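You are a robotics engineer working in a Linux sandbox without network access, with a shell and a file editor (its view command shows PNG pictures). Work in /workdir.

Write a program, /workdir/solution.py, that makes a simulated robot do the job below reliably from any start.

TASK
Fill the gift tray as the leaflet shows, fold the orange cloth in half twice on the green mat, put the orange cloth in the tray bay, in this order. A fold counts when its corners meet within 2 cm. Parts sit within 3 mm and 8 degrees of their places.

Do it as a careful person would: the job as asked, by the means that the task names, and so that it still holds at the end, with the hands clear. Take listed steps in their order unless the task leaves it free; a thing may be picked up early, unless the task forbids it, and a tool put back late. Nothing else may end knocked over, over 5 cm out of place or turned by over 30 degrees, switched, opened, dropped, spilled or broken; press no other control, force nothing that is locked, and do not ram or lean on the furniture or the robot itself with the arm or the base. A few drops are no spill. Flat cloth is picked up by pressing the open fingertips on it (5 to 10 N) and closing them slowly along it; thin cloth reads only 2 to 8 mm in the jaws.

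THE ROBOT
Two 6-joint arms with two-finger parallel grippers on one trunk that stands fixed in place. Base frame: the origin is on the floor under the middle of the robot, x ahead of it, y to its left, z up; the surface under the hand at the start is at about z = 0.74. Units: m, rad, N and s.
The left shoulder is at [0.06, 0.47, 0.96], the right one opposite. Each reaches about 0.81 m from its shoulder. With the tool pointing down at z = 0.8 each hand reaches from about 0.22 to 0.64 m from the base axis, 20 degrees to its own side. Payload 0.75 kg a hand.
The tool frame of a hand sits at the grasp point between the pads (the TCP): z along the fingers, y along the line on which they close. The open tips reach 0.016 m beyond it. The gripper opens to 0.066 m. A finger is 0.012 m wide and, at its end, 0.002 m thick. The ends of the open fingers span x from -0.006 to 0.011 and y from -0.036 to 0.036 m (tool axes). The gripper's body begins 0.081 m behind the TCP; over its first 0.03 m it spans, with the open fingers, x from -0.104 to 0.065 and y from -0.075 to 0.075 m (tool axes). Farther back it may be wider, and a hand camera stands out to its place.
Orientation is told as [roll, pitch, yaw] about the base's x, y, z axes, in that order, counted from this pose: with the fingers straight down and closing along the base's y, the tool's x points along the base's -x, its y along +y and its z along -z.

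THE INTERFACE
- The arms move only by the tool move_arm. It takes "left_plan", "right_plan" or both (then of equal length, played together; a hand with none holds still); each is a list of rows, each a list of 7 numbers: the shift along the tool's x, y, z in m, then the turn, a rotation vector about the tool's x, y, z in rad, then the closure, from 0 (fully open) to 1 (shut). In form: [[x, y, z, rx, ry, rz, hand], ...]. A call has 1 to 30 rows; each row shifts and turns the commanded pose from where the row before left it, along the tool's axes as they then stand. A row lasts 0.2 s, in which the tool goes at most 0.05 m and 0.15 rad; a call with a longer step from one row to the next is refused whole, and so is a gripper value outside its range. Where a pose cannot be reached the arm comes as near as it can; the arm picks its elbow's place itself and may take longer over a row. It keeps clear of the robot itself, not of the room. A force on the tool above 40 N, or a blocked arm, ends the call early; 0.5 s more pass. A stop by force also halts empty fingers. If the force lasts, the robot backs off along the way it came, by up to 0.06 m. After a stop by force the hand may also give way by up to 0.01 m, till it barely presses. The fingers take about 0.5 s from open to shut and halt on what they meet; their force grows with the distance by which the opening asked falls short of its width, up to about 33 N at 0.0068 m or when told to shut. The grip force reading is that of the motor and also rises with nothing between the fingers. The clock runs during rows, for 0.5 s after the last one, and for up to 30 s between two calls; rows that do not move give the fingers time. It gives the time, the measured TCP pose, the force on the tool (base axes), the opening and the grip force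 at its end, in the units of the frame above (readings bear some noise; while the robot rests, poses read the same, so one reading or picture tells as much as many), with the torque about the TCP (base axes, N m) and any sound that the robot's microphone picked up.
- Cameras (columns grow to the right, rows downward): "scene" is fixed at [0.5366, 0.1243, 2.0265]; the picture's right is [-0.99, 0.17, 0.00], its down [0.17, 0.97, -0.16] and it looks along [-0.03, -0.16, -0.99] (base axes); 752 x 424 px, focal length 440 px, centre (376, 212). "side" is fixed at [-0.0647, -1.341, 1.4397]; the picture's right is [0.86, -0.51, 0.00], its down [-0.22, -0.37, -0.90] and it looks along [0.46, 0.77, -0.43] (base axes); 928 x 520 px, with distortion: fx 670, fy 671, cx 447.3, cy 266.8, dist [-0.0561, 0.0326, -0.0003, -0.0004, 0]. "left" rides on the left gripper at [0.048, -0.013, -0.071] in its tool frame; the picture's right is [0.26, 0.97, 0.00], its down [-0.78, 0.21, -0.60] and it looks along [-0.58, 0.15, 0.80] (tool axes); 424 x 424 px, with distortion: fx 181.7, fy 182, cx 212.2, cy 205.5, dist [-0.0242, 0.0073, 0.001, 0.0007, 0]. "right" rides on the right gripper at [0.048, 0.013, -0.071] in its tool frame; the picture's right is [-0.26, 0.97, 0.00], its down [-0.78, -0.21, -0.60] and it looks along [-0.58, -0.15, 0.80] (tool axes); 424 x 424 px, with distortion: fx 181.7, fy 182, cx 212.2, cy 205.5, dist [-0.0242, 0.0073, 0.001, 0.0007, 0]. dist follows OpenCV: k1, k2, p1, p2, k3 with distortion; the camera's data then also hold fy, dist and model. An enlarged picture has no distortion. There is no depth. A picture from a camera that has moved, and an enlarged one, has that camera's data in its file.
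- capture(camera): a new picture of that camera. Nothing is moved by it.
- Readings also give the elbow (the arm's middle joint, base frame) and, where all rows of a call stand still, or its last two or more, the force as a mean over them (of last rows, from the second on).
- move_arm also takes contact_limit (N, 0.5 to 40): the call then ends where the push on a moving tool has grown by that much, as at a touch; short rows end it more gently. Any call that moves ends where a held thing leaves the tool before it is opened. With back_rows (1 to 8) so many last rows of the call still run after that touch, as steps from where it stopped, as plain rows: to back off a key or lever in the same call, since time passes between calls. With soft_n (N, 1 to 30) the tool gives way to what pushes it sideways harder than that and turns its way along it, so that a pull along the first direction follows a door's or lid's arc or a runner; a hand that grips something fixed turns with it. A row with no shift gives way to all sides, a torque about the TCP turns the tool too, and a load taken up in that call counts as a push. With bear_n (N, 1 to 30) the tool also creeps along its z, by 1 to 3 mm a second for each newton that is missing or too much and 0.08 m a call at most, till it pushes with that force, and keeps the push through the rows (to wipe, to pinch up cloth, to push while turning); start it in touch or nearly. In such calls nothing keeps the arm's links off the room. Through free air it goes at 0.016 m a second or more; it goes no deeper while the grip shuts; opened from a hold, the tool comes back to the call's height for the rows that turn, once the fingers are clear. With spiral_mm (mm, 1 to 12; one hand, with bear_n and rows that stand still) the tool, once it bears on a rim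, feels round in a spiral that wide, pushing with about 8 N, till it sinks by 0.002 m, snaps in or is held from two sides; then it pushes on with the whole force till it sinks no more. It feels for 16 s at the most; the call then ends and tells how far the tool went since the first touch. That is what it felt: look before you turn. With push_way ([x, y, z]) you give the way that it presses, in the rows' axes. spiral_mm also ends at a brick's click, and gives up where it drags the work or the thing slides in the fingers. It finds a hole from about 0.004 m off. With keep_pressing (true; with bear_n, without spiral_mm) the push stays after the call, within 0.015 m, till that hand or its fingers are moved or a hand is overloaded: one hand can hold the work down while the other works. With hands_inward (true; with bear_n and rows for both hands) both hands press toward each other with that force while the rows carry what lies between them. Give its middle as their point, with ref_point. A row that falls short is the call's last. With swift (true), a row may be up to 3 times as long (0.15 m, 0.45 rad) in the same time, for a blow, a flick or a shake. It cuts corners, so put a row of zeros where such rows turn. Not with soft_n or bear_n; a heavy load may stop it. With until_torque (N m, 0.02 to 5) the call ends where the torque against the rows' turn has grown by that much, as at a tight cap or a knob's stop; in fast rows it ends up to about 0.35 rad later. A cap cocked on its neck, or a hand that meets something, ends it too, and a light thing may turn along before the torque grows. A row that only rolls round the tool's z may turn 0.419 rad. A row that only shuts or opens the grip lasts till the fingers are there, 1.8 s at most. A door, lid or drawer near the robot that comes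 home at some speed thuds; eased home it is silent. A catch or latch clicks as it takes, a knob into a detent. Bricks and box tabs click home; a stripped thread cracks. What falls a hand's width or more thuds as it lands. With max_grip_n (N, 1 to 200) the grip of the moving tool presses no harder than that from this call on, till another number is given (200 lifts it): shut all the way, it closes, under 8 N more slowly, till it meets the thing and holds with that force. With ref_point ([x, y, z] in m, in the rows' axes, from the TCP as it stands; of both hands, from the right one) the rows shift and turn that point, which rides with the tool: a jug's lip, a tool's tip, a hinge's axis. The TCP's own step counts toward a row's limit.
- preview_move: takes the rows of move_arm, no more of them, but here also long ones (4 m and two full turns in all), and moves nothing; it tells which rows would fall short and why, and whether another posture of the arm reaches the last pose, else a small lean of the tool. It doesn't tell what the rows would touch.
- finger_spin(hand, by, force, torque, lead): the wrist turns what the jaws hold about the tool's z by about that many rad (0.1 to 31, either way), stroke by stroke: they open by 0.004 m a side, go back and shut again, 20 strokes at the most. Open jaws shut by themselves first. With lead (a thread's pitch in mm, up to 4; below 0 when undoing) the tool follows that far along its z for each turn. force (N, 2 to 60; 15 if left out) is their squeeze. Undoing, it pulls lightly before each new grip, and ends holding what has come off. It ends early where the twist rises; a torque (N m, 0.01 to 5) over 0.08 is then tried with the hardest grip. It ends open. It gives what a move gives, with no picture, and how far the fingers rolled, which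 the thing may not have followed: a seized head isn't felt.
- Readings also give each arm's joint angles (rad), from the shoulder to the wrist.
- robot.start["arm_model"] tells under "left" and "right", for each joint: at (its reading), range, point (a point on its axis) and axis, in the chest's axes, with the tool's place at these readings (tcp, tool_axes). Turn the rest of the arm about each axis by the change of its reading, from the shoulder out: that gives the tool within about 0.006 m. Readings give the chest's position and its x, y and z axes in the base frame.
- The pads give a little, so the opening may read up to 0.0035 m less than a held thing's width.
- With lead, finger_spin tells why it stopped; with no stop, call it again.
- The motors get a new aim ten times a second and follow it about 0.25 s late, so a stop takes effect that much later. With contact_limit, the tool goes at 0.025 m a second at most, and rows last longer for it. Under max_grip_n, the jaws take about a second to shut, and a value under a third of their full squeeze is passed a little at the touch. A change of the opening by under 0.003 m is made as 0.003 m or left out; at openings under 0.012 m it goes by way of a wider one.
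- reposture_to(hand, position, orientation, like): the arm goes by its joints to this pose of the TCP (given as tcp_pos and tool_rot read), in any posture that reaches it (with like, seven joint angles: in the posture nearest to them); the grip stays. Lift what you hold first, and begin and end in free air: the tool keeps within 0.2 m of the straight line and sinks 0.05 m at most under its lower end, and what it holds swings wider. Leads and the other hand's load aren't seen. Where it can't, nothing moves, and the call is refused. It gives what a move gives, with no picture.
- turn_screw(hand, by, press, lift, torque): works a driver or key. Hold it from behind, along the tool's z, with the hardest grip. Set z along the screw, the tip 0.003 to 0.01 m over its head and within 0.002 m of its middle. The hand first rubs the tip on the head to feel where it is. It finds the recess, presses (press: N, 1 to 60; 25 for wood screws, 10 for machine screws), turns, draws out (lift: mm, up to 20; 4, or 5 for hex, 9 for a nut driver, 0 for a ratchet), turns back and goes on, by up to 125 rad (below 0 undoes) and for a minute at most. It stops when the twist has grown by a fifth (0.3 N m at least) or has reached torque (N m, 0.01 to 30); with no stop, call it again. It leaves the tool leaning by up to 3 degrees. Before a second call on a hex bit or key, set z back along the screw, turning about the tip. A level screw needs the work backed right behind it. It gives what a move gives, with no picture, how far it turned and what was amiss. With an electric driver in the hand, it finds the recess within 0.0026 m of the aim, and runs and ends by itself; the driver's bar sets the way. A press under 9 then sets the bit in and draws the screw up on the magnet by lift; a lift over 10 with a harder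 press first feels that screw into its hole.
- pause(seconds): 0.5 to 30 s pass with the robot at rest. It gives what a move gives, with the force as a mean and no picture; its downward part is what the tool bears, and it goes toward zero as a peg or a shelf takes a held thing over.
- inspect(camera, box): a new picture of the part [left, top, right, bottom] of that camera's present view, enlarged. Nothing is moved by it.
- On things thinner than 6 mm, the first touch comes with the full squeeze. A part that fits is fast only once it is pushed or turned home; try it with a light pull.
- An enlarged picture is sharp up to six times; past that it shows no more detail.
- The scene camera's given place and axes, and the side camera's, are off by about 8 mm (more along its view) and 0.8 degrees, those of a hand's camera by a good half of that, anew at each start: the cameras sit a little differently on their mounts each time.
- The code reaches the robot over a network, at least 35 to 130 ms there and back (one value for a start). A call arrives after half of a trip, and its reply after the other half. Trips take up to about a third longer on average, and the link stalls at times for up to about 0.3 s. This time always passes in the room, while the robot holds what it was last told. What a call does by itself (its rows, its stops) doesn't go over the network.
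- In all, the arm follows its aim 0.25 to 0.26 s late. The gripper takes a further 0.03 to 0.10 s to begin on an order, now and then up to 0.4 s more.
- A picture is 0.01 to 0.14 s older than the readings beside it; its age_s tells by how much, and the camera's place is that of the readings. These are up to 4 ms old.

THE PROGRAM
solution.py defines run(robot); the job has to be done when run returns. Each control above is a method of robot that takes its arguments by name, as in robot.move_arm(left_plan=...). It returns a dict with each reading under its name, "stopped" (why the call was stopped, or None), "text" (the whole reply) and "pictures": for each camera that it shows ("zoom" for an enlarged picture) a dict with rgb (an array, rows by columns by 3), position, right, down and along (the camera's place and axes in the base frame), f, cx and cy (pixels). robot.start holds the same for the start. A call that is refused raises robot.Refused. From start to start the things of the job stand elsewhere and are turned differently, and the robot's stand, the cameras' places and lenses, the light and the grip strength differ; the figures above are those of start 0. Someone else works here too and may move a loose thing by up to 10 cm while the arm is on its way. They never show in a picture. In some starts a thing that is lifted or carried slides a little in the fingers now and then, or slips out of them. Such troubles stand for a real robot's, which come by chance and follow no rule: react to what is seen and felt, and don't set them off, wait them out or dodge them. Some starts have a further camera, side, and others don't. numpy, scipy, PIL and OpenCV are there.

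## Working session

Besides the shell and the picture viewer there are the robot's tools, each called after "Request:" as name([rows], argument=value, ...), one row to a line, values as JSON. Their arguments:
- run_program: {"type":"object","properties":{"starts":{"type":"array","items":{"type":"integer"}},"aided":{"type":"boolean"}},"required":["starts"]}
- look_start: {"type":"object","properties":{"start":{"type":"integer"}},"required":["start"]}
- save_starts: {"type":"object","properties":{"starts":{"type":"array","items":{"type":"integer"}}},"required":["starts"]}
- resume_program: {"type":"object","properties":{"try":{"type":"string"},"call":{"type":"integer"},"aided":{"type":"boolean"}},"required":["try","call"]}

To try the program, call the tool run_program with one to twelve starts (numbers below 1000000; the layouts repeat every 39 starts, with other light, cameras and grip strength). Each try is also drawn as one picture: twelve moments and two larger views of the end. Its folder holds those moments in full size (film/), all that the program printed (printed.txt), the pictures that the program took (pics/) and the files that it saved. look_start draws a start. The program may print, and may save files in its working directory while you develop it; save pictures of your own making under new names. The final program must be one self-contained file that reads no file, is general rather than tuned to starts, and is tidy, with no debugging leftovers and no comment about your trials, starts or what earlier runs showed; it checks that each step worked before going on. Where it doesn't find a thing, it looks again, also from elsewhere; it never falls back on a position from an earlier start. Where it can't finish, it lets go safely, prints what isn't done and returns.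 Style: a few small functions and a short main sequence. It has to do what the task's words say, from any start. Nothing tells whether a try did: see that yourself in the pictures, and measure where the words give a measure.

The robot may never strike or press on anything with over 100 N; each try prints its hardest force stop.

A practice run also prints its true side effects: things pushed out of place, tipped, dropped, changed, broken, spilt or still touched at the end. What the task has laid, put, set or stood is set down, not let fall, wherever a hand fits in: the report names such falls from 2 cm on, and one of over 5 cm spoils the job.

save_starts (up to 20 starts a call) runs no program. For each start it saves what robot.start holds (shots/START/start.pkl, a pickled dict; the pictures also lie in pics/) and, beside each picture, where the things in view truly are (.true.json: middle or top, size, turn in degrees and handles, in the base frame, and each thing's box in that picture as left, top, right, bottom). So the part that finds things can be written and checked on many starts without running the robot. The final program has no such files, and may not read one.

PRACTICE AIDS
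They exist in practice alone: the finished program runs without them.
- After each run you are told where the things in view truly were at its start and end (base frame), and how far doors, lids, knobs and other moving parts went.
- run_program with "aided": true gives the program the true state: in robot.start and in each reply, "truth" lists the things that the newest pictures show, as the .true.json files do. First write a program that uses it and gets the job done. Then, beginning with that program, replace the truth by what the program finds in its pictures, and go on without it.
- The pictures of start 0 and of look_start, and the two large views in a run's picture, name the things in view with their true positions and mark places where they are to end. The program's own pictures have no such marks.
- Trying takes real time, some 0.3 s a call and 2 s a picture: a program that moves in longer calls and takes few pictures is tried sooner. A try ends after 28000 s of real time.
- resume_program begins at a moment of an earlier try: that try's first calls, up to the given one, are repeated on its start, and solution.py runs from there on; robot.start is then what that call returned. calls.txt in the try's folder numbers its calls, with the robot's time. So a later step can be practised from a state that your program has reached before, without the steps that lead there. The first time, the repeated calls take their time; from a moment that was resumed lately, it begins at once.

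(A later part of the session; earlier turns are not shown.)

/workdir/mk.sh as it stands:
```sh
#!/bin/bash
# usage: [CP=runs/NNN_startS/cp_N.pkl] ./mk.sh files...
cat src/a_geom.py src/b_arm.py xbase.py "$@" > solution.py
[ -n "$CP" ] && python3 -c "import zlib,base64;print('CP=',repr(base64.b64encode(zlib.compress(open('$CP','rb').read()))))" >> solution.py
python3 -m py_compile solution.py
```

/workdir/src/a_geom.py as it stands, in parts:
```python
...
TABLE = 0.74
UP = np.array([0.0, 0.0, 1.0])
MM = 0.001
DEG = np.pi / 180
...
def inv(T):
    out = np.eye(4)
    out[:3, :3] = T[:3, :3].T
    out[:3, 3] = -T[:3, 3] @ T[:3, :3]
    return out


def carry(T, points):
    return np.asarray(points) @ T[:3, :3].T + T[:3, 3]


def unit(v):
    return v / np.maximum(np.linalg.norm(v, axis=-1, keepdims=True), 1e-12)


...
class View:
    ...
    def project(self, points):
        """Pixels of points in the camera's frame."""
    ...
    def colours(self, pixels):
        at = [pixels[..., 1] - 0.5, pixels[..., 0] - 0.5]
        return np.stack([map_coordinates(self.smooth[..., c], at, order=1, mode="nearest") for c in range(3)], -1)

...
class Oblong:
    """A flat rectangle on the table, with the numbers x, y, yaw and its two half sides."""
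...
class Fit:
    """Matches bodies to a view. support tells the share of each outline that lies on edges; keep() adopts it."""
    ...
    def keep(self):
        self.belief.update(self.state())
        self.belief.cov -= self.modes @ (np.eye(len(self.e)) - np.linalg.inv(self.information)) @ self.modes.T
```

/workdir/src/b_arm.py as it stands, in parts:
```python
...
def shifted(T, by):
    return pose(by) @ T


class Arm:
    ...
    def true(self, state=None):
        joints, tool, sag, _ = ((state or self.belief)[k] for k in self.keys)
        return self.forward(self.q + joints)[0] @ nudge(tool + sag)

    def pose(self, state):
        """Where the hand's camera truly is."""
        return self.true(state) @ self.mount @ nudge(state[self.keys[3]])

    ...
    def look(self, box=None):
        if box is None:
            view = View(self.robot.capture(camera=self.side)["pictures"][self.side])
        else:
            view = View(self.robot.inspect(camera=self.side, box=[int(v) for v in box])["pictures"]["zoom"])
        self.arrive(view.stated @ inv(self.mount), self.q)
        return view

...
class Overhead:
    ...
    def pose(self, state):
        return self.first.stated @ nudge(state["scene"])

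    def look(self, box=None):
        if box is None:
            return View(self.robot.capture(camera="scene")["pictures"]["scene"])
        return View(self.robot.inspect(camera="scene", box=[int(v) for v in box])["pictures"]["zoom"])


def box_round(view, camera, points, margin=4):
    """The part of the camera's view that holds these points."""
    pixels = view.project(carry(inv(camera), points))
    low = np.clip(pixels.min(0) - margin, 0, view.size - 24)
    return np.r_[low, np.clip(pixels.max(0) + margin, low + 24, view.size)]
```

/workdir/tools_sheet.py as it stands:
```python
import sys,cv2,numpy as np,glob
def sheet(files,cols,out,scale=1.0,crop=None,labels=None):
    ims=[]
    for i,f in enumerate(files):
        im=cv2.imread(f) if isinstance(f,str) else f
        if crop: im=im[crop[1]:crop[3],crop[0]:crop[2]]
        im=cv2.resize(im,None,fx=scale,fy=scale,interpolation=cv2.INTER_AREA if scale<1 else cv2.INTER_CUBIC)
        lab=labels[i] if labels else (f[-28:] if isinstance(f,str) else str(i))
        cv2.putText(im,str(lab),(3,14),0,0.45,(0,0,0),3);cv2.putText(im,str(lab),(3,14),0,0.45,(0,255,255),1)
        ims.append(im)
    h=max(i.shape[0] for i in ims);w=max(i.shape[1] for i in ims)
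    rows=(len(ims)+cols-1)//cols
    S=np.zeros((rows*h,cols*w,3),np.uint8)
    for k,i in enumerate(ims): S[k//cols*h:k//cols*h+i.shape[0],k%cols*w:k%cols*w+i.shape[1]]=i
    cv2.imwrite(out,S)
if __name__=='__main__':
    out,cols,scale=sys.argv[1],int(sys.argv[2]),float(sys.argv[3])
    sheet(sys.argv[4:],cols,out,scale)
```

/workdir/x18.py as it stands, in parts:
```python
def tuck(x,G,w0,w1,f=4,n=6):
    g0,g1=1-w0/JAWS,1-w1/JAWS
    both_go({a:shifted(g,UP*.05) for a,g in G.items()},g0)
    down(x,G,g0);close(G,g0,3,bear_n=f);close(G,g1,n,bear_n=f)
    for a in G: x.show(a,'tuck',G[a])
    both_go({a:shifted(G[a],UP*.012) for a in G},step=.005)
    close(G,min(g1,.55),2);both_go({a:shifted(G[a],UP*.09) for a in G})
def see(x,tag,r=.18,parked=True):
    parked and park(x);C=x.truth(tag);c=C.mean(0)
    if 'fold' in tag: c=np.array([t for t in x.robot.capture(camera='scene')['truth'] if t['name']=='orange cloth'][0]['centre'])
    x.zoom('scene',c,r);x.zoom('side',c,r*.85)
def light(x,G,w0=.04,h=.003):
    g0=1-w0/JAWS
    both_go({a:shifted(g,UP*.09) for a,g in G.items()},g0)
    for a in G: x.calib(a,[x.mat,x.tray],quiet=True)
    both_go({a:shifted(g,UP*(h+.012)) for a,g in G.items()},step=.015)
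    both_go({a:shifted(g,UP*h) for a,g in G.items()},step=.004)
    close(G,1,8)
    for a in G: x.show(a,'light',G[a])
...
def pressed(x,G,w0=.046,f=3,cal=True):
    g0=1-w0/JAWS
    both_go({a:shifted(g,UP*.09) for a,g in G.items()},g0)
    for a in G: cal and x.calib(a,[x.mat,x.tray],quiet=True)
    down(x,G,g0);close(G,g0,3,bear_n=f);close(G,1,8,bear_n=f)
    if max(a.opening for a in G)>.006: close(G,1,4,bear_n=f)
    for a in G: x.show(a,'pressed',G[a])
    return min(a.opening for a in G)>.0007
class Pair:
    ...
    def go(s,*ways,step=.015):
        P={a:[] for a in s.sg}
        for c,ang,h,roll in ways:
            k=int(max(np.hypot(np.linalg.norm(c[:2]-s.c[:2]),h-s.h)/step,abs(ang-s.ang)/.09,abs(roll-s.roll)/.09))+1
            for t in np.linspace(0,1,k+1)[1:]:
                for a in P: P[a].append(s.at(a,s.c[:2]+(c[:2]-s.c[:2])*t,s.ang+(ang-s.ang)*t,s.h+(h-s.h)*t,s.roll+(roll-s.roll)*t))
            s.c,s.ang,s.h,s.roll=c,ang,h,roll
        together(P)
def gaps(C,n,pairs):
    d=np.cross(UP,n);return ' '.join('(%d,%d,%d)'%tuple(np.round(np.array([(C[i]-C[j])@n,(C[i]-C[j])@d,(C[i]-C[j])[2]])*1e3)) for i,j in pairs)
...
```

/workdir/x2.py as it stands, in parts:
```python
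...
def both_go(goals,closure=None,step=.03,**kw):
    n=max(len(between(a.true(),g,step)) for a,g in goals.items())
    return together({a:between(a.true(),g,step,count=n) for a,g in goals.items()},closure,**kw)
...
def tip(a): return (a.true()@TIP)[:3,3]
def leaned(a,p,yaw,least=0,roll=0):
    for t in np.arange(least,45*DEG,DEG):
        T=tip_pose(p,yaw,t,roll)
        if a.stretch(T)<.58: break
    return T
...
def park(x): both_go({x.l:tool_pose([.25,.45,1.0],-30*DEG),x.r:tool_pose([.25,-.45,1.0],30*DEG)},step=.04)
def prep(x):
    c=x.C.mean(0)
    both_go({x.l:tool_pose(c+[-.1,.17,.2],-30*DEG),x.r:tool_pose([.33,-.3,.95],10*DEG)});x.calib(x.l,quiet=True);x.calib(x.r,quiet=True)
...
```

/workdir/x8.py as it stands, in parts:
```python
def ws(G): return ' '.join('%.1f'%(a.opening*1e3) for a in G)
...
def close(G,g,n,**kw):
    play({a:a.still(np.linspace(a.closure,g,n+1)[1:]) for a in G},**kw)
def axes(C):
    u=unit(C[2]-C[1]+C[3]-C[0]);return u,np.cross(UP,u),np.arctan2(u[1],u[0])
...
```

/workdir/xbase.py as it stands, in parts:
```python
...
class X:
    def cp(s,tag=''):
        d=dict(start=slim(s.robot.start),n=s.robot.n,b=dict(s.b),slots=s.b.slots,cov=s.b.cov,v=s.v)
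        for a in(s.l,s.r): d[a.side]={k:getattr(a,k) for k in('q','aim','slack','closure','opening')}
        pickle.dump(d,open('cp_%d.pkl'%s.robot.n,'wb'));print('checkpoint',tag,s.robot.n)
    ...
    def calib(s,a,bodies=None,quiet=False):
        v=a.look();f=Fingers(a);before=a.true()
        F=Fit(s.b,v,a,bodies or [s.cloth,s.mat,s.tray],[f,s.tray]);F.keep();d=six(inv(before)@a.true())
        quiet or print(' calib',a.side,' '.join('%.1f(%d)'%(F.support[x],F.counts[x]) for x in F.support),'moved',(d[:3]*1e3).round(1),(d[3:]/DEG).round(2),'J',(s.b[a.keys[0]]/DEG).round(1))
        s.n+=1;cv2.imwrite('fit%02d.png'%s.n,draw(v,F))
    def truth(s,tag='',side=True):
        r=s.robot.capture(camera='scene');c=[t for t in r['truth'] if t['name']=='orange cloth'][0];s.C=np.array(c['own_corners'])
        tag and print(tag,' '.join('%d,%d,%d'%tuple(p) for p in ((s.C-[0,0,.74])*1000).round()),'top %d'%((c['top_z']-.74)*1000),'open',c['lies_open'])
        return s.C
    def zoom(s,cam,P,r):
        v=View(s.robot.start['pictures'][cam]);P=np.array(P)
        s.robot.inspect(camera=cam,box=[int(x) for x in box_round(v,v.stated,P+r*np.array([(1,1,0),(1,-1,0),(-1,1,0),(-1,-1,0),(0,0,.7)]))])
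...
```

View /workdir/tmp/a.png

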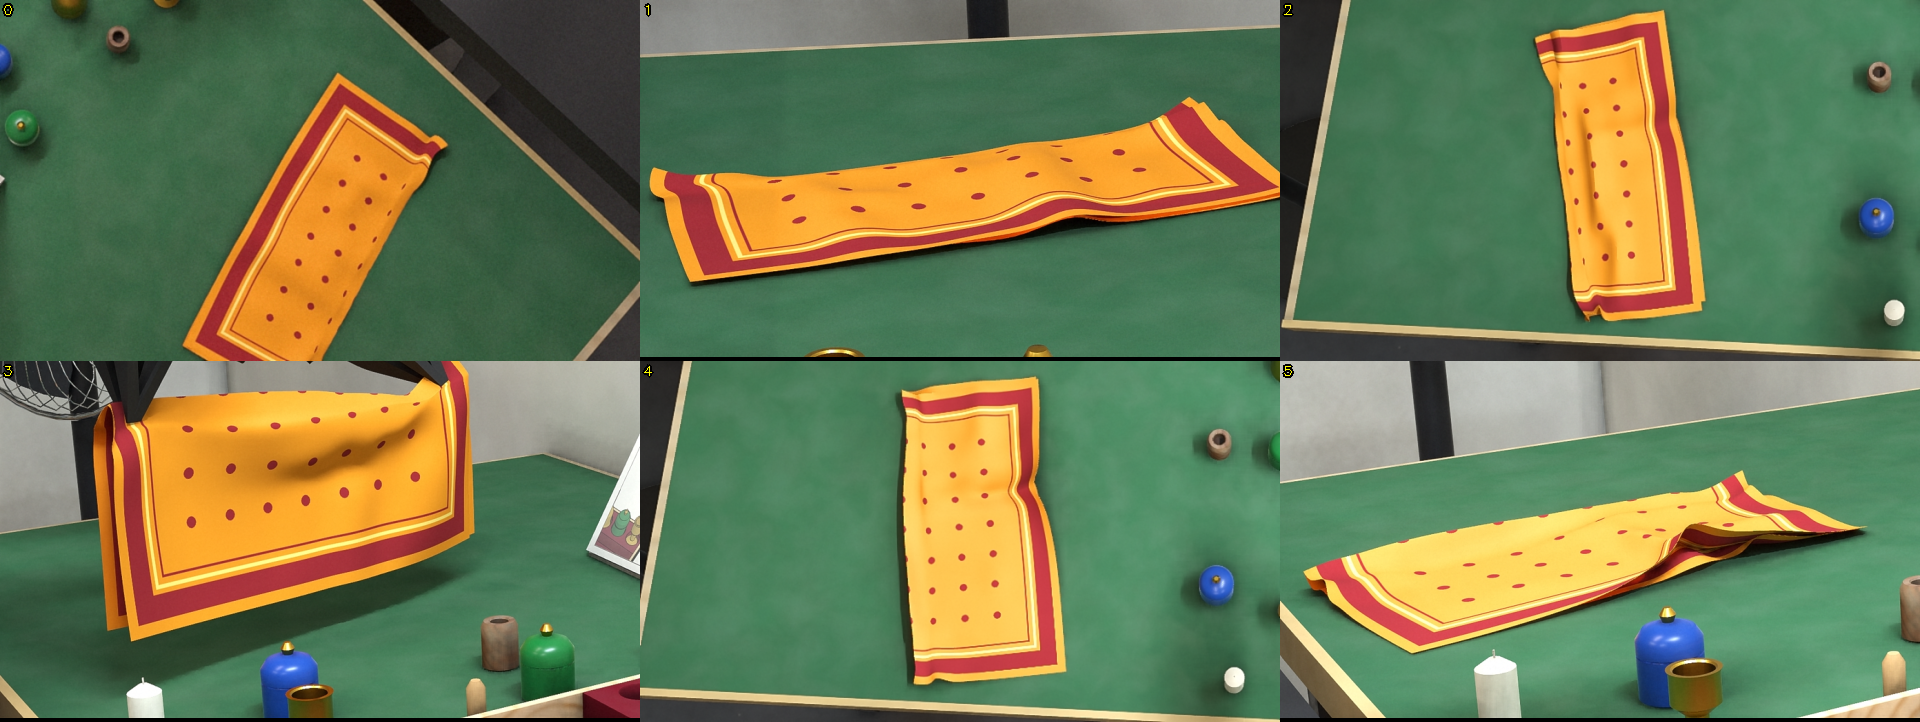

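```bash
cd /workdir && cat > x20.py <<'E'
def topcal(x):
    F=Fit(x.b,x.top.first,x.top,[x.cloth,x.mat,x.tray],[x.tray]);F.keep()
def topmap(x,c,r=.24):
    cam=x.top.pose(x.b);c=np.r_[c[:2],TABLE]
    v=x.top.look(box_round(x.top.first,cam,c+r*Oblong.CORNERS));n=int(r*1000)
    gx,gy=np.meshgrid(np.arange(-n,n),np.arange(-n,n),indexing='ij');P=c+np.stack([gx,gy,0*gx+4],-1)*MM
    rgb=v.colours(v.project(carry(inv(cam@inv(x.top.first.stated)@v.stated),P)))
    m=(rgb[...,0]>1.15*rgb[...,1]+5).astype(np.uint8);m=cv2.morphologyEx(cv2.morphologyEx(m,cv2.MORPH_CLOSE,np.ones((5,5))),cv2.MORPH_OPEN,np.ones((5,5)))
    k,lab,st,_=cv2.connectedComponentsWithStats(m);m=lab==1+st[1:,4].argmax()
    P=P[m];P[:,2]=TABLE
    return P
def extent(P,m,v):
    d=P-m;t=(d@v)[abs(d@np.cross(UP,v))<.008];return m+v*np.percentile(t,99.7),m+v*np.percentile(t,.3)
LAY=[(0,.158),(.06,.125),(.135,.07),(.195,.02),(.215,.006)]
def lay(P,s0,n,turn,way=LAY,roll=0,step=.012):
    P.go(*[(s0+n*s,turn,h,roll*min(1,s/.15)) for s,h in way],step=step)
def fold_1(x,mode,roll=0):
    l,r=x.l,x.r;topcal(x);C=x.truth('start');u,v,yaw=axes(C);c=C.mean(0);c[2]=TABLE
    g=leaned(l,c+v*.02,yaw-90*DEG);l.go(shifted(g,UP*.09));x.calib(l,quiet=True)
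    tuck(x,{l:g},.05,.008);park(x);C=x.truth('tucked');C[:,2]=TABLE
    A,B=extent(topmap(x,c),C.mean(0),v);print('crease',np.linalg.norm(A-B).round(3))
    G={l:leaned(l,A-v*.022,yaw-90*DEG),r:leaned(r,B+v*.022,yaw+90*DEG)}
    if mode=='light': light(x,G,.042,.001)
    else: pressed(x,G,.042,2)
    if min(a.opening for a in G)<.0007: return False
    P=Pair(x);ins=(A-tip(l))@v+(tip(r)-B)@v;print('half',P.half,(.34-ins)/2);P.half=(.34-ins)/2+.001
    turn=15*DEG;n=-np.array([np.sin(turn),-np.cos(turn),0]);s0=np.array([.445,.05,0])-n*.125
    P.go((P.c,P.ang,.19,0),(s0,turn,.19,0),step=.025);C=x.truth('hung');print(ws(P.sg));x.zoom('side',s0+UP*.8,.17)
    lay(P,s0,n,turn,roll=roll);close(P.sg,.7,2);both_go({a:shifted(a.true(),UP*.08+n*.02) for a in P.sg});see(x,'fold1');print('FOLD1',gaps(x.C,n,((0,3),(1,2))),ws(P.sg));x.cp('fold1')
    return True
def strip(x):
    C=x.C;A,B=(C[0]+C[3])/2,(C[1]+C[2])/2;u=A-B;u[2]=0;u=unit(u);v=np.cross(UP,u);m=(A+B)/2;m[2]=TABLE
    S,E=extent(topmap(x,m+v*.07),m,v);print('strip',np.linalg.norm(S-E).round(3))
    return S,E,u,v,np.arctan2(u[1],u[0])
def fold_2(x,mode,roll=0):
    l,r=x.l,x.r;S,E,u,v,yaw=strip(x)
    if 'tuck' in mode:
        tuck(x,{l:leaned(l,S*.4+E*.6,yaw-90*DEG,10*DEG)},.05,.01);see(x,'tuck2 fold');S,E,u,v,yaw=strip(x)
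    G={l:leaned(l,S-v*.022,yaw-90*DEG,28*DEG),r:leaned(r,E+v*.022,yaw+90*DEG,28*DEG)}
    if 'light' in mode: light(x,G,.044,.001)
    else: pressed(x,G,.044 if 'tuck' in mode else .05,3)
    x.zoom('side',(S+E)/2,.14)
    if min(a.opening for a in G)<.0007: return False
    P=Pair(x,least=28*DEG);P.half+=.003;turn=90*DEG;n=np.array([1.,0,0]);s0=np.array([.31,.04,0])
    P.go((P.c,P.ang,.19,0),(s0,turn,.19,0),step=.025);C=x.truth('hung');print(ws(P.sg));x.zoom('side',s0+UP*.8,.14);x.cp('hung2')
    lay(P,s0,n,turn,roll=roll);close(P.sg,.7,2);both_go({a:shifted(a.true(),UP*.08+n*.02) for a in P.sg});see(x,'fold2',.13)
    print('FOLD2',gaps(x.C,n,((0,3),(1,2),(0,1),(3,2))),'max',round(1e3*max(np.linalg.norm(a-b) for a in x.C for b in x.C)));x.cp('fold2')
E
cat > x20r.py <<'E'
def run(robot):
    x=X(robot);prep(x)
    m1,m2={30:('pressed','tuck light'),20:('light','direct'),15:('pressed','direct'),2:('light','tuck pressed')}[x.id]
    if fold_1(x,m1): fold_2(x,m2)
E
./mk.sh x2.py x8.py x18.py x20.py x20r.py
```

```text
(no output)
```

Request:
run_program(starts=[30,20,15,2], aided=true)

```text
start 30: the program ran to its end; ended at 127 s after 68 calls; force stops 0; side effects: none; picture: runs/031_start30/film.png
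truly, at the start (base frame, m): incense stand middle [0.526, -0.207, 0.757], turned -169.0 degrees; blue powder jar middle [0.605, -0.418, 0.765], turned 145.0 degrees; brass bell middle [0.572, -0.301, 0.779], turned 139.0 degrees; green powder jar middle [0.358, -0.265, 0.765], turned -14.0 degrees; brass candlestick middle [0.279, -0.298, 0.763], turned -128.0 degrees; white candle middle [0.461, -0.225, 0.765], turned -2.0 degrees; stubby incense stick middle [0.427, -0.302, 0.758], turned 3.0 degrees; orange cloth middle [0.439, 0.009, 0.742], its own corners [[0.257, 0.16, 0.74], [0.282, -0.168, 0.74], [0.621, -0.144, 0.74], [0.596, 0.185, 0.74]], 100% lying open; green mat top [0.547, -0.18, 0.74], turned -90.0 degrees; tray bay top [0.365, -0.485, 0.745], turned -90.0 degrees; red-lined gift tray middle [0.396, -0.485, 0.752], turned -90.0 degrees; leaflet middle [0.768, -0.468, 0.873], turned -82.0 degrees
truly, at the end (base frame, m): incense stand middle [0.526, -0.207, 0.757], turned -169.0 degrees; blue powder jar middle [0.605, -0.418, 0.765], turned 145.0 degrees; brass bell middle [0.572, -0.301, 0.779], turned 139.0 degrees; green powder jar middle [0.358, -0.265, 0.765], turned -14.0 degrees; brass candlestick middle [0.279, -0.298, 0.763], turned -128.0 degrees; white candle middle [0.461, -0.225, 0.765], turned -2.0 degrees; stubby incense stick middle [0.427, -0.302, 0.758], turned 3.0 degrees; orange cloth middle [0.471, 0.033, 0.743], its own corners [[0.409, -0.054, 0.74], [0.396, -0.042, 0.74], [0.392, -0.05, 0.74], [0.434, -0.059, 0.741]], 20% lying open; green mat top [0.547, -0.18, 0.74], turned -90.0 degrees; tray bay top [0.365, -0.485, 0.745], turned -90.0 degrees; floor fan vanes middle [0.447, 0.684, 0.99], turned to 0.0 degrees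 (shut 0.0, open 180.0); red-lined gift tray middle [0.396, -0.485, 0.752], turned -90.0 degrees
truly, parts that move: floor fan vanes turns from 0 (shut) to 180 (open) degrees: 0 at the start, 0 to 0 on the way, 0 at the end
start 257,160,0 282,-168,0 621,-144,0 596,185,0 top 17 open 1.0
tuck l t=14 miss [-0.6 -4.3  0.7] [-0.4 -0.6  0.2] Fz 7.5 w 0.0078 0.0 
tucked 260,150,0 286,-152,0 609,-125,0 592,168,0 top 31 open 0.89
crease 0.337
pressed l t=43 miss [-1.1  1.4 -0. ] [ 0.1 -0.1 -0.2] Fz 5.9 w 0.0015 33.6 
pressed r t=43 miss [-0.1 -1.  -0.7] [ 0.2  0.3 -0.6] Fz 4.9 w 0.0015 33.5 
half 0.14783608180752975 0.14925160750653377
hung 630,-19,43 311,-105,55 307,-109,51 634,-39,43 top 199 open 0.08
1.8 1.5
fold1 613,51,0 295,-27,0 293,-37,0 613,54,0 top 19 open 0.45
FOLD1 (-3,1,0) (9,-5,0) 20.1 20.1
checkpoint fold1 35
strip 0.149
tuck l t=76 miss [ 4.1 -4.7  1.9] [-0.5 -1.  -0.3] Fz 7.0 w 0.0096 0.8 
tuck2 fold 591,37,0 324,-29,0 325,-41,0 588,36,0 top 35 open 0.4
strip 0.144
light l t=109 miss [ 1.3 -0.1  3.7] [-0.7 -0.5 -0.3] Fz 6.4 w 0.0039 4.6 
light r t=109 miss [-0.8  0.4  2.3] [-0.1 -0.7  0.6] Fz 6.3 w 0.0018 32.7 
hung 304,-47,64 303,-34,57 299,-41,56 319,-52,80 top 198 open 0.06
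3.9 1.8
checkpoint hung2 60
fold2 409,-54,0 396,-42,0 392,-50,0 434,-59,1 top 15 open 0.2
FOLD2 (-25,5,-1) (4,8,0) (13,-12,0) (42,-9,1) max 43
checkpoint fold2 68

start 20: the program ran to its end; ended at 80 s after 54 calls; force stops 0; side effects: none; picture: runs/031_start20/film.png
truly, at the start (base frame, m): incense stand middle [0.441, -0.216, 0.757], turned 123.0 degrees; blue powder jar middle [0.556, -0.294, 0.765], turned 106.0 degrees; brass bell middle [0.447, -0.288, 0.779], turned -110.0 degrees; green powder jar middle [0.585, -0.22, 0.765], turned -39.0 degrees; brass candlestick middle [0.362, -0.216, 0.763], turned 79.0 degrees; white candle middle [0.36, -0.303, 0.765], turned -97.0 degrees; stubby incense stick middle [0.3, -0.198, 0.758], turned -62.0 degrees; orange cloth middle [0.436, 0.045, 0.742], its own corners [[0.227, 0.156, 0.74], [0.318, -0.161, 0.74], [0.645, -0.068, 0.74], [0.554, 0.25, 0.74]], 100% lying open; green mat top [0.547, -0.18, 0.74], turned -90.0 degrees; tray bay top [0.365, -0.485, 0.745], turned -90.0 degrees; red-lined gift tray middle [0.396, -0.485, 0.752], turned -90.0 degrees
truly, at the end (base frame, m): incense stand middle [0.441, -0.216, 0.757], turned 123.0 degrees; blue powder jar middle [0.556, -0.294, 0.765], turned 106.0 degrees; brass bell middle [0.447, -0.288, 0.779], turned -110.0 degrees; green powder jar middle [0.585, -0.22, 0.765], turned -39.0 degrees; brass candlestick middle [0.362, -0.216, 0.763], turned 79.0 degrees; white candle middle [0.36, -0.303, 0.765], turned -97.0 degrees; stubby incense stick middle [0.3, -0.198, 0.758], turned -62.0 degrees; orange cloth middle [0.454, 0.064, 0.749], its own corners [[0.364, 0.071, 0.74], [0.358, 0.024, 0.74], [0.387, -0.029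, 0.74], [0.392, -0.014, 0.74]], 24% lying open; green mat top [0.547, -0.18, 0.74], turned -90.0 degrees; tray bay top [0.365, -0.485, 0.745], turned -90.0 degrees; floor fan vanes middle [0.447, 0.684, 0.99], turned to 0.0 degrees (shut 0.0, open 180.0); red-lined gift tray middle [0.396, -0.485, 0.752], turned -90.0 degrees
truly, parts that move: floor fan vanes turns from 0 (shut) to 180 (open) degrees: 0 at the start, 0 to 0 on the way, 0 at the end
start 227,156,0 318,-161,0 645,-68,0 554,250,0 top 17 open 1.0
tuck l t=13 miss [2.5 0.7 0.1] [-0.6 -0.3  0.4] Fz 8.1 w 0.0084 0.0 
tucked 233,148,0 317,-144,0 636,-53,0 554,236,0 top 32 open 0.91
crease 0.339
light l t=31 miss [2.1 1.3 0.7] [-0.6 -0.  -0.1] Fz 2.5 w 0.0016 23.9 
light r t=31 miss [ 1.5 -0.8  0.9] [0.4 0.1 0.2] Fz 5.5 w 0.0016 24.5 
half 0.14838298523128815 0.14893820330984547
hung 631,-36,48 307,-115,60 305,-125,52 633,-42,47 top 204 open 0.09
1.6 1.6
fold1 615,56,0 289,-25,0 290,-39,0 615,48,0 top 15 open 0.46
FOLD1 (8,-2,0) (14,-3,0) 19.8 19.6
checkpoint fold1 34
strip 0.148
pressed l t=64 miss [ 2.3 -1.3  3.4] [-0.5 -0.6 -0.3] Fz 7.1 w 0.0016 23.1 
pressed r t=64 miss [0.9 3.5 3.2] [ 0.5 -0.6 -0.1] Fz 6.3 w 0.0016 24.0 
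hung 313,43,1 268,-5,29 268,-34,50 308,-25,38 top 193 open 0.11
1.6 1.6
checkpoint hung2 46
fold2 364,71,0 358,24,0 387,-29,0 392,-14,0 top 37 open 0.24
FOLD2 (-28,85,0) (-29,53,0) (6,47,0) (5,15,0) max 103
checkpoint fold2 54

start 15: the program ran to its end; ended at 83 s after 55 calls; force stops 0; side effects: none; picture: runs/031_start15/film.png
truly, at the start (base frame, m): incense stand middle [0.546, -0.187, 0.757], turned 12.0 degrees; blue powder jar middle [0.389, -0.192, 0.765], turned -138.0 degrees; brass bell middle [0.647, -0.26, 0.779], turned -146.0 degrees; green powder jar middle [0.542, -0.258, 0.765], turned -66.0 degrees; brass candlestick middle [0.369, -0.274, 0.763], turned 18.0 degrees; white candle middle [0.29, -0.215, 0.765], turned 85.0 degrees; stubby incense stick middle [0.472, -0.289, 0.758], turned -131.0 degrees; orange cloth middle [0.448, 0.077, 0.742], its own corners [[0.265, 0.227, 0.74], [0.292, -0.102, 0.74], [0.631, -0.074, 0.74], [0.603, 0.255, 0.74]], 100% lying open; green mat top [0.597, -0.13, 0.74], turned -90.0 degrees; tray bay top [0.415, -0.435, 0.745], turned -90.0 degrees; red-lined gift tray middle [0.446, -0.435, 0.752], turned -90.0 degrees
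truly, at the end (base frame, m): incense stand middle [0.546, -0.187, 0.757], turned 12.0 degrees; blue powder jar middle [0.389, -0.192, 0.765], turned -138.0 degrees; brass bell middle [0.647, -0.26, 0.779], turned -146.0 degrees; green powder jar middle [0.542, -0.258, 0.765], turned -66.0 degrees; brass candlestick middle [0.369, -0.274, 0.763], turned 18.0 degrees; white candle middle [0.29, -0.215, 0.765], turned 85.0 degrees; stubby incense stick middle [0.472, -0.289, 0.758], turned -131.0 degrees; orange cloth middle [0.464, 0.052, 0.746], its own corners [[0.373, 0.0, 0.745], [0.378, -0.012, 0.748], [0.395, -0.045, 0.752], [0.396, -0.014, 0.74]], 21% lying open; green mat top [0.597, -0.13, 0.74], turned -90.0 degrees; tray bay top [0.415, -0.435, 0.745], turned -90.0 degrees; red-lined gift tray middle [0.446, -0.435, 0.752], turned -90.0 degrees; floor fan vanes middle [0.497, 0.735, 0.99], turned to 0.0 degrees (shut 0.0, open 180.0)
truly, parts that move: floor fan vanes turns from 0 (shut) to 180 (open) degrees: 0 at the start, 0 to 0 on the way, 0 at the end
start 265,227,0 292,-102,0 631,-74,0 603,255,0 top 17 open 1.0
tuck l t=15 miss [ 5.7 -4.   0. ] [-0.6 -1.4  0.3] Fz 10.1 w 0.0082 0.0 
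tucked 268,223,0 298,-88,0 623,-59,0 602,242,0 top 28 open 0.92
crease 0.336
pressed l t=34 miss [ 1.1 -0.1 -0.5] [-0.1 -0.4  0. ] Fz 7.5 w 0.0017 24.3 
pressed r t=34 miss [ 0.1 -0.9 -0.1] [ 0.6  0.1 -0.6] Fz 6.6 w 0.0017 24.2 
half 0.14651223105941302 0.1483240999725011
hung 635,-21,45 317,-119,52 313,-136,49 635,-28,45 top 195 open 0.09
1.7 1.7
fold1 620,52,0 294,-27,0 293,-37,1 619,52,1 top 14 open 0.45
FOLD1 (0,-1,-1) (9,-4,-1) 19.2 19.4
checkpoint fold1 35
strip 0.142
pressed l t=68 miss [ 0.9 -2.3  3.2] [-0.5 -0.5 -0.2] Fz 7.4 w 0.0019 23.9 
pressed r t=68 miss [-0.1  3.5  2.2] [ 0.1 -0.7  0.2] Fz 6.4 w 0.0017 23.7 
hung 312,-5,25 276,-1,30 270,-27,47 311,-8,42 top 192 open 0.09
1.9 1.7
checkpoint hung2 47
fold2 373,0,5 378,-12,8 395,-45,12 396,-14,0 top 30 open 0.21
FOLD2 (-23,14,5) (-17,33,-4) (-5,12,-3) (1,31,-12) max 51
checkpoint fold2 55

start 2: the program ran to its end; ended at 100 s after 68 calls; force stops 0; side effects: none; picture: runs/031_start2/film.png
truly, at the start (base frame, m): incense stand middle [0.601, -0.203, 0.757], turned -21.0 degrees; blue powder jar middle [0.372, -0.249, 0.765], turned -67.0 degrees; brass bell middle [0.476, -0.261, 0.779], turned 106.0 degrees; green powder jar middle [0.256, -0.228, 0.765], turned 7.0 degrees; brass candlestick middle [0.311, -0.165, 0.763], turned -98.0 degrees; white candle middle [0.548, -0.214, 0.765], turned -125.0 degrees; stubby incense stick middle [0.307, -0.244, 0.758], turned 132.0 degrees; orange cloth middle [0.407, 0.073, 0.742], its own corners [[0.226, 0.225, 0.74], [0.249, -0.104, 0.74], [0.588, -0.081, 0.74], [0.565, 0.249, 0.74]], 100% lying open; green mat top [0.547, -0.13, 0.74], turned -90.0 degrees; tray bay top [0.365, -0.435, 0.745], turned -90.0 degrees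; red-lined gift tray middle [0.396, -0.435, 0.752], turned -90.0 degrees
truly, at the end (base frame, m): incense stand middle [0.601, -0.203, 0.757], turned -21.0 degrees; blue powder jar middle [0.372, -0.249, 0.765], turned -67.0 degrees; brass bell middle [0.476, -0.261, 0.779], turned 106.0 degrees; green powder jar middle [0.256, -0.228, 0.765], turned 7.0 degrees; brass candlestick middle [0.311, -0.165, 0.763], turned -98.0 degrees; white candle middle [0.548, -0.214, 0.765], turned -125.0 degrees; stubby incense stick middle [0.307, -0.244, 0.758], turned 132.0 degrees; orange cloth middle [0.471, 0.043, 0.744], its own corners [[0.398, -0.03, 0.74], [0.396, -0.02, 0.74], [0.396, -0.047, 0.74], [0.42, -0.045, 0.74]], 19% lying open; green mat top [0.547, -0.13, 0.74], turned -90.0 degrees; tray bay top [0.365, -0.435, 0.745], turned -90.0 degrees; red-lined gift tray middle [0.396, -0.435, 0.752], turned -90.0 degrees; floor fan vanes middle [0.447, 0.735, 0.99], turned to 0.0 degrees (shut 0.0, open 180.0)
truly, parts that move: floor fan vanes turns from 0 (shut) to 180 (open) degrees: 0 at the start, 0 to 0 on the way, 0 at the end
start 226,225,0 249,-104,0 588,-81,0 565,249,0 top 17 open 1.0
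tuck l t=15 miss [ 5.6 -6.9  0.2] [-0.5 -1.8 -0.3] Fz 7.2 w 0.0077 0.0 
tucked 226,222,0 255,-84,0 569,-78,0 563,255,0 top 31 open 0.94
crease 0.335
light l t=33 miss [ 2.2 -0.2  0.2] [-0.2 -0.6  0.3] Fz 7.5 w 0.0018 33.3 
light r t=33 miss [1.8 1.2 2.1] [ 0.4 -0.6  0.1] Fz 4.8 w 0.0018 33.1 
half 0.14439990961640664 0.1471190083610196
hung 620,20,70 320,-123,59 309,-126,51 629,-16,48 top 203 open 0.12
1.8 1.8
fold1 618,59,0 299,-29,0 293,-42,0 617,49,0 top 19 open 0.46
FOLD1 (9,-4,0) (11,-9,0) 19.6 19.6
checkpoint fold1 34
strip 0.146
tuck l t=64 miss [ 2.1 -2.1  0.7] [-0.  -0.5  0.3] Fz 7.5 w 0.0091 1.3 
tuck2 fold 597,38,0 316,-33,0 321,-50,0 591,26,1 top 32 open 0.41
strip 0.147
pressed l t=83 miss [ 0.8 -0.4  2.3] [-0.5 -0.2 -0.4] Fz 6.1 w 0.0018 33.1 
pressed r t=83 miss [4.9 6.1 5.6] [ 1.  -0.9 -0.3] Fz 7.4 w 0.0018 33.5 
hung 299,-23,48 304,-2,48 276,-40,59 335,-36,67 top 197 open 0.07
1.8 1.8
checkpoint hung2 60
fold2 398,-30,0 396,-20,0 396,-47,0 420,-45,0 top 20 open 0.19
FOLD2 (-22,15,0) (0,27,0) (2,-10,0) (24,2,0) max 35
checkpoint fold2 68
```

```bash
cd /workdir && python3 - <<'E'
import cv2,numpy as np,glob
from tools_sheet import sheet
ims=[];L=[]
for s,idx in ((30,(3,6,7,9,10,11,12)),(2,(3,6,7,9,10,11,12)),(15,(3,2,2,5,6,7,8)),(20,(3,2,2,5,6,7,8))):
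    z=sorted(glob.glob(f'runs/031_start{s}/pics/*zoom.png'));print(len(z))
    for i in idx:
        f=z[min(i,len(z)-1)];im=cv2.imread(f);h,w=im.shape[:2];c=int(w*.12);im=im[:,c:w-c];ims.append(cv2.resize(im,(340,252),interpolation=cv2.INTER_AREA));L.append(f'{s}/{f[-12:-9]}')
sheet(ims,7,'tmp/a.png',1,labels=L)
E
```

```text
12
12
9
9
```

View /workdir/tmp/a.png

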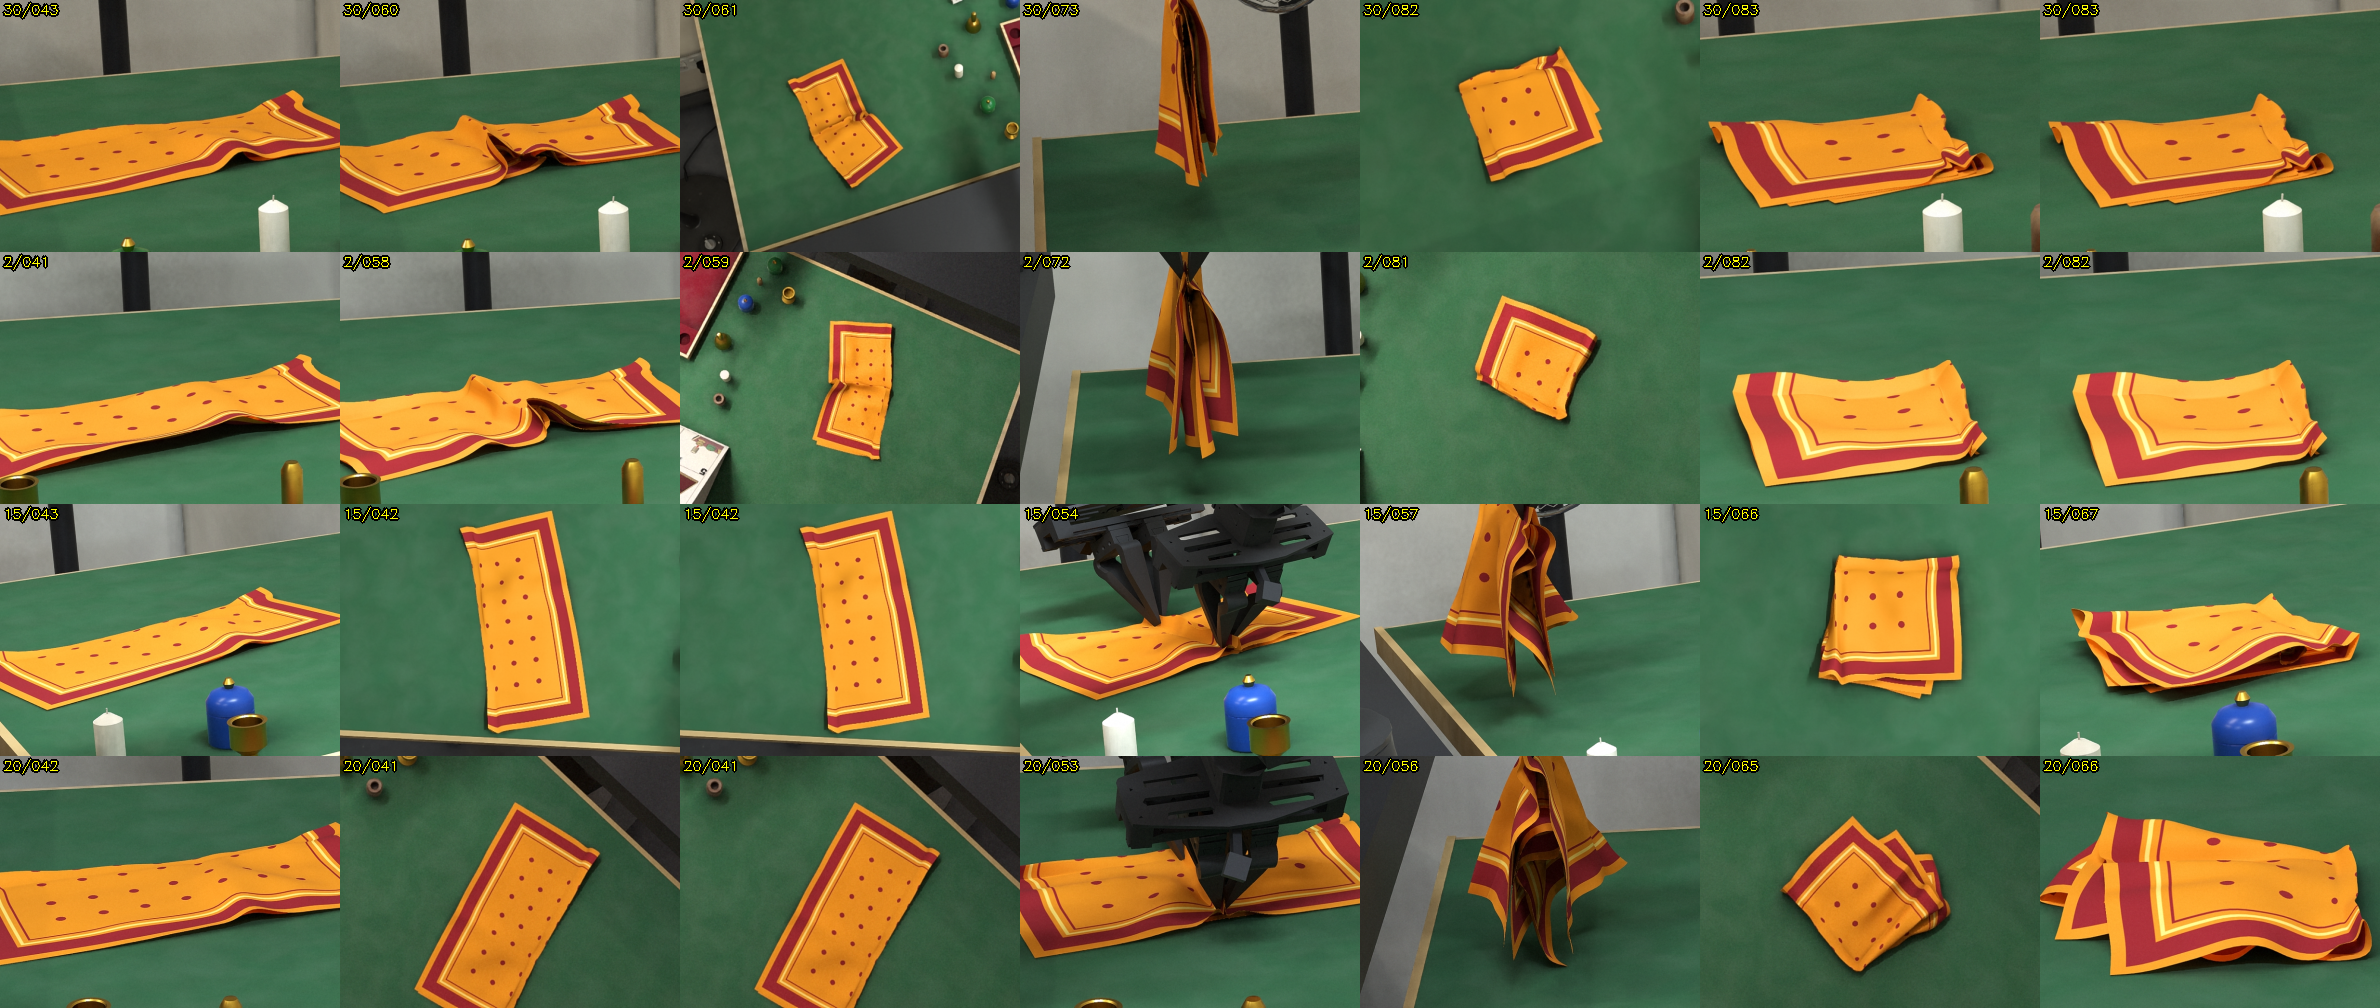

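```bash
cd /workdir && python3 - <<'E'
import cv2,numpy as np,glob
from tools_sheet import sheet
ims=[];L=[]
for s,i in ((30,3),(2,3),(15,3),(20,3),(30,6),(2,6),(30,8),(2,8)):
    z=sorted(glob.glob(f'runs/031_start{s}/pics/*zoom.png'))
    f=z[i];im=cv2.imread(f)[190:470];ims.append(im);L.append(f'{s}/{f[-12:-9]}')
sheet(ims,2,'tmp/a.png',1,labels=L)
E
```

```text
(no output)
```

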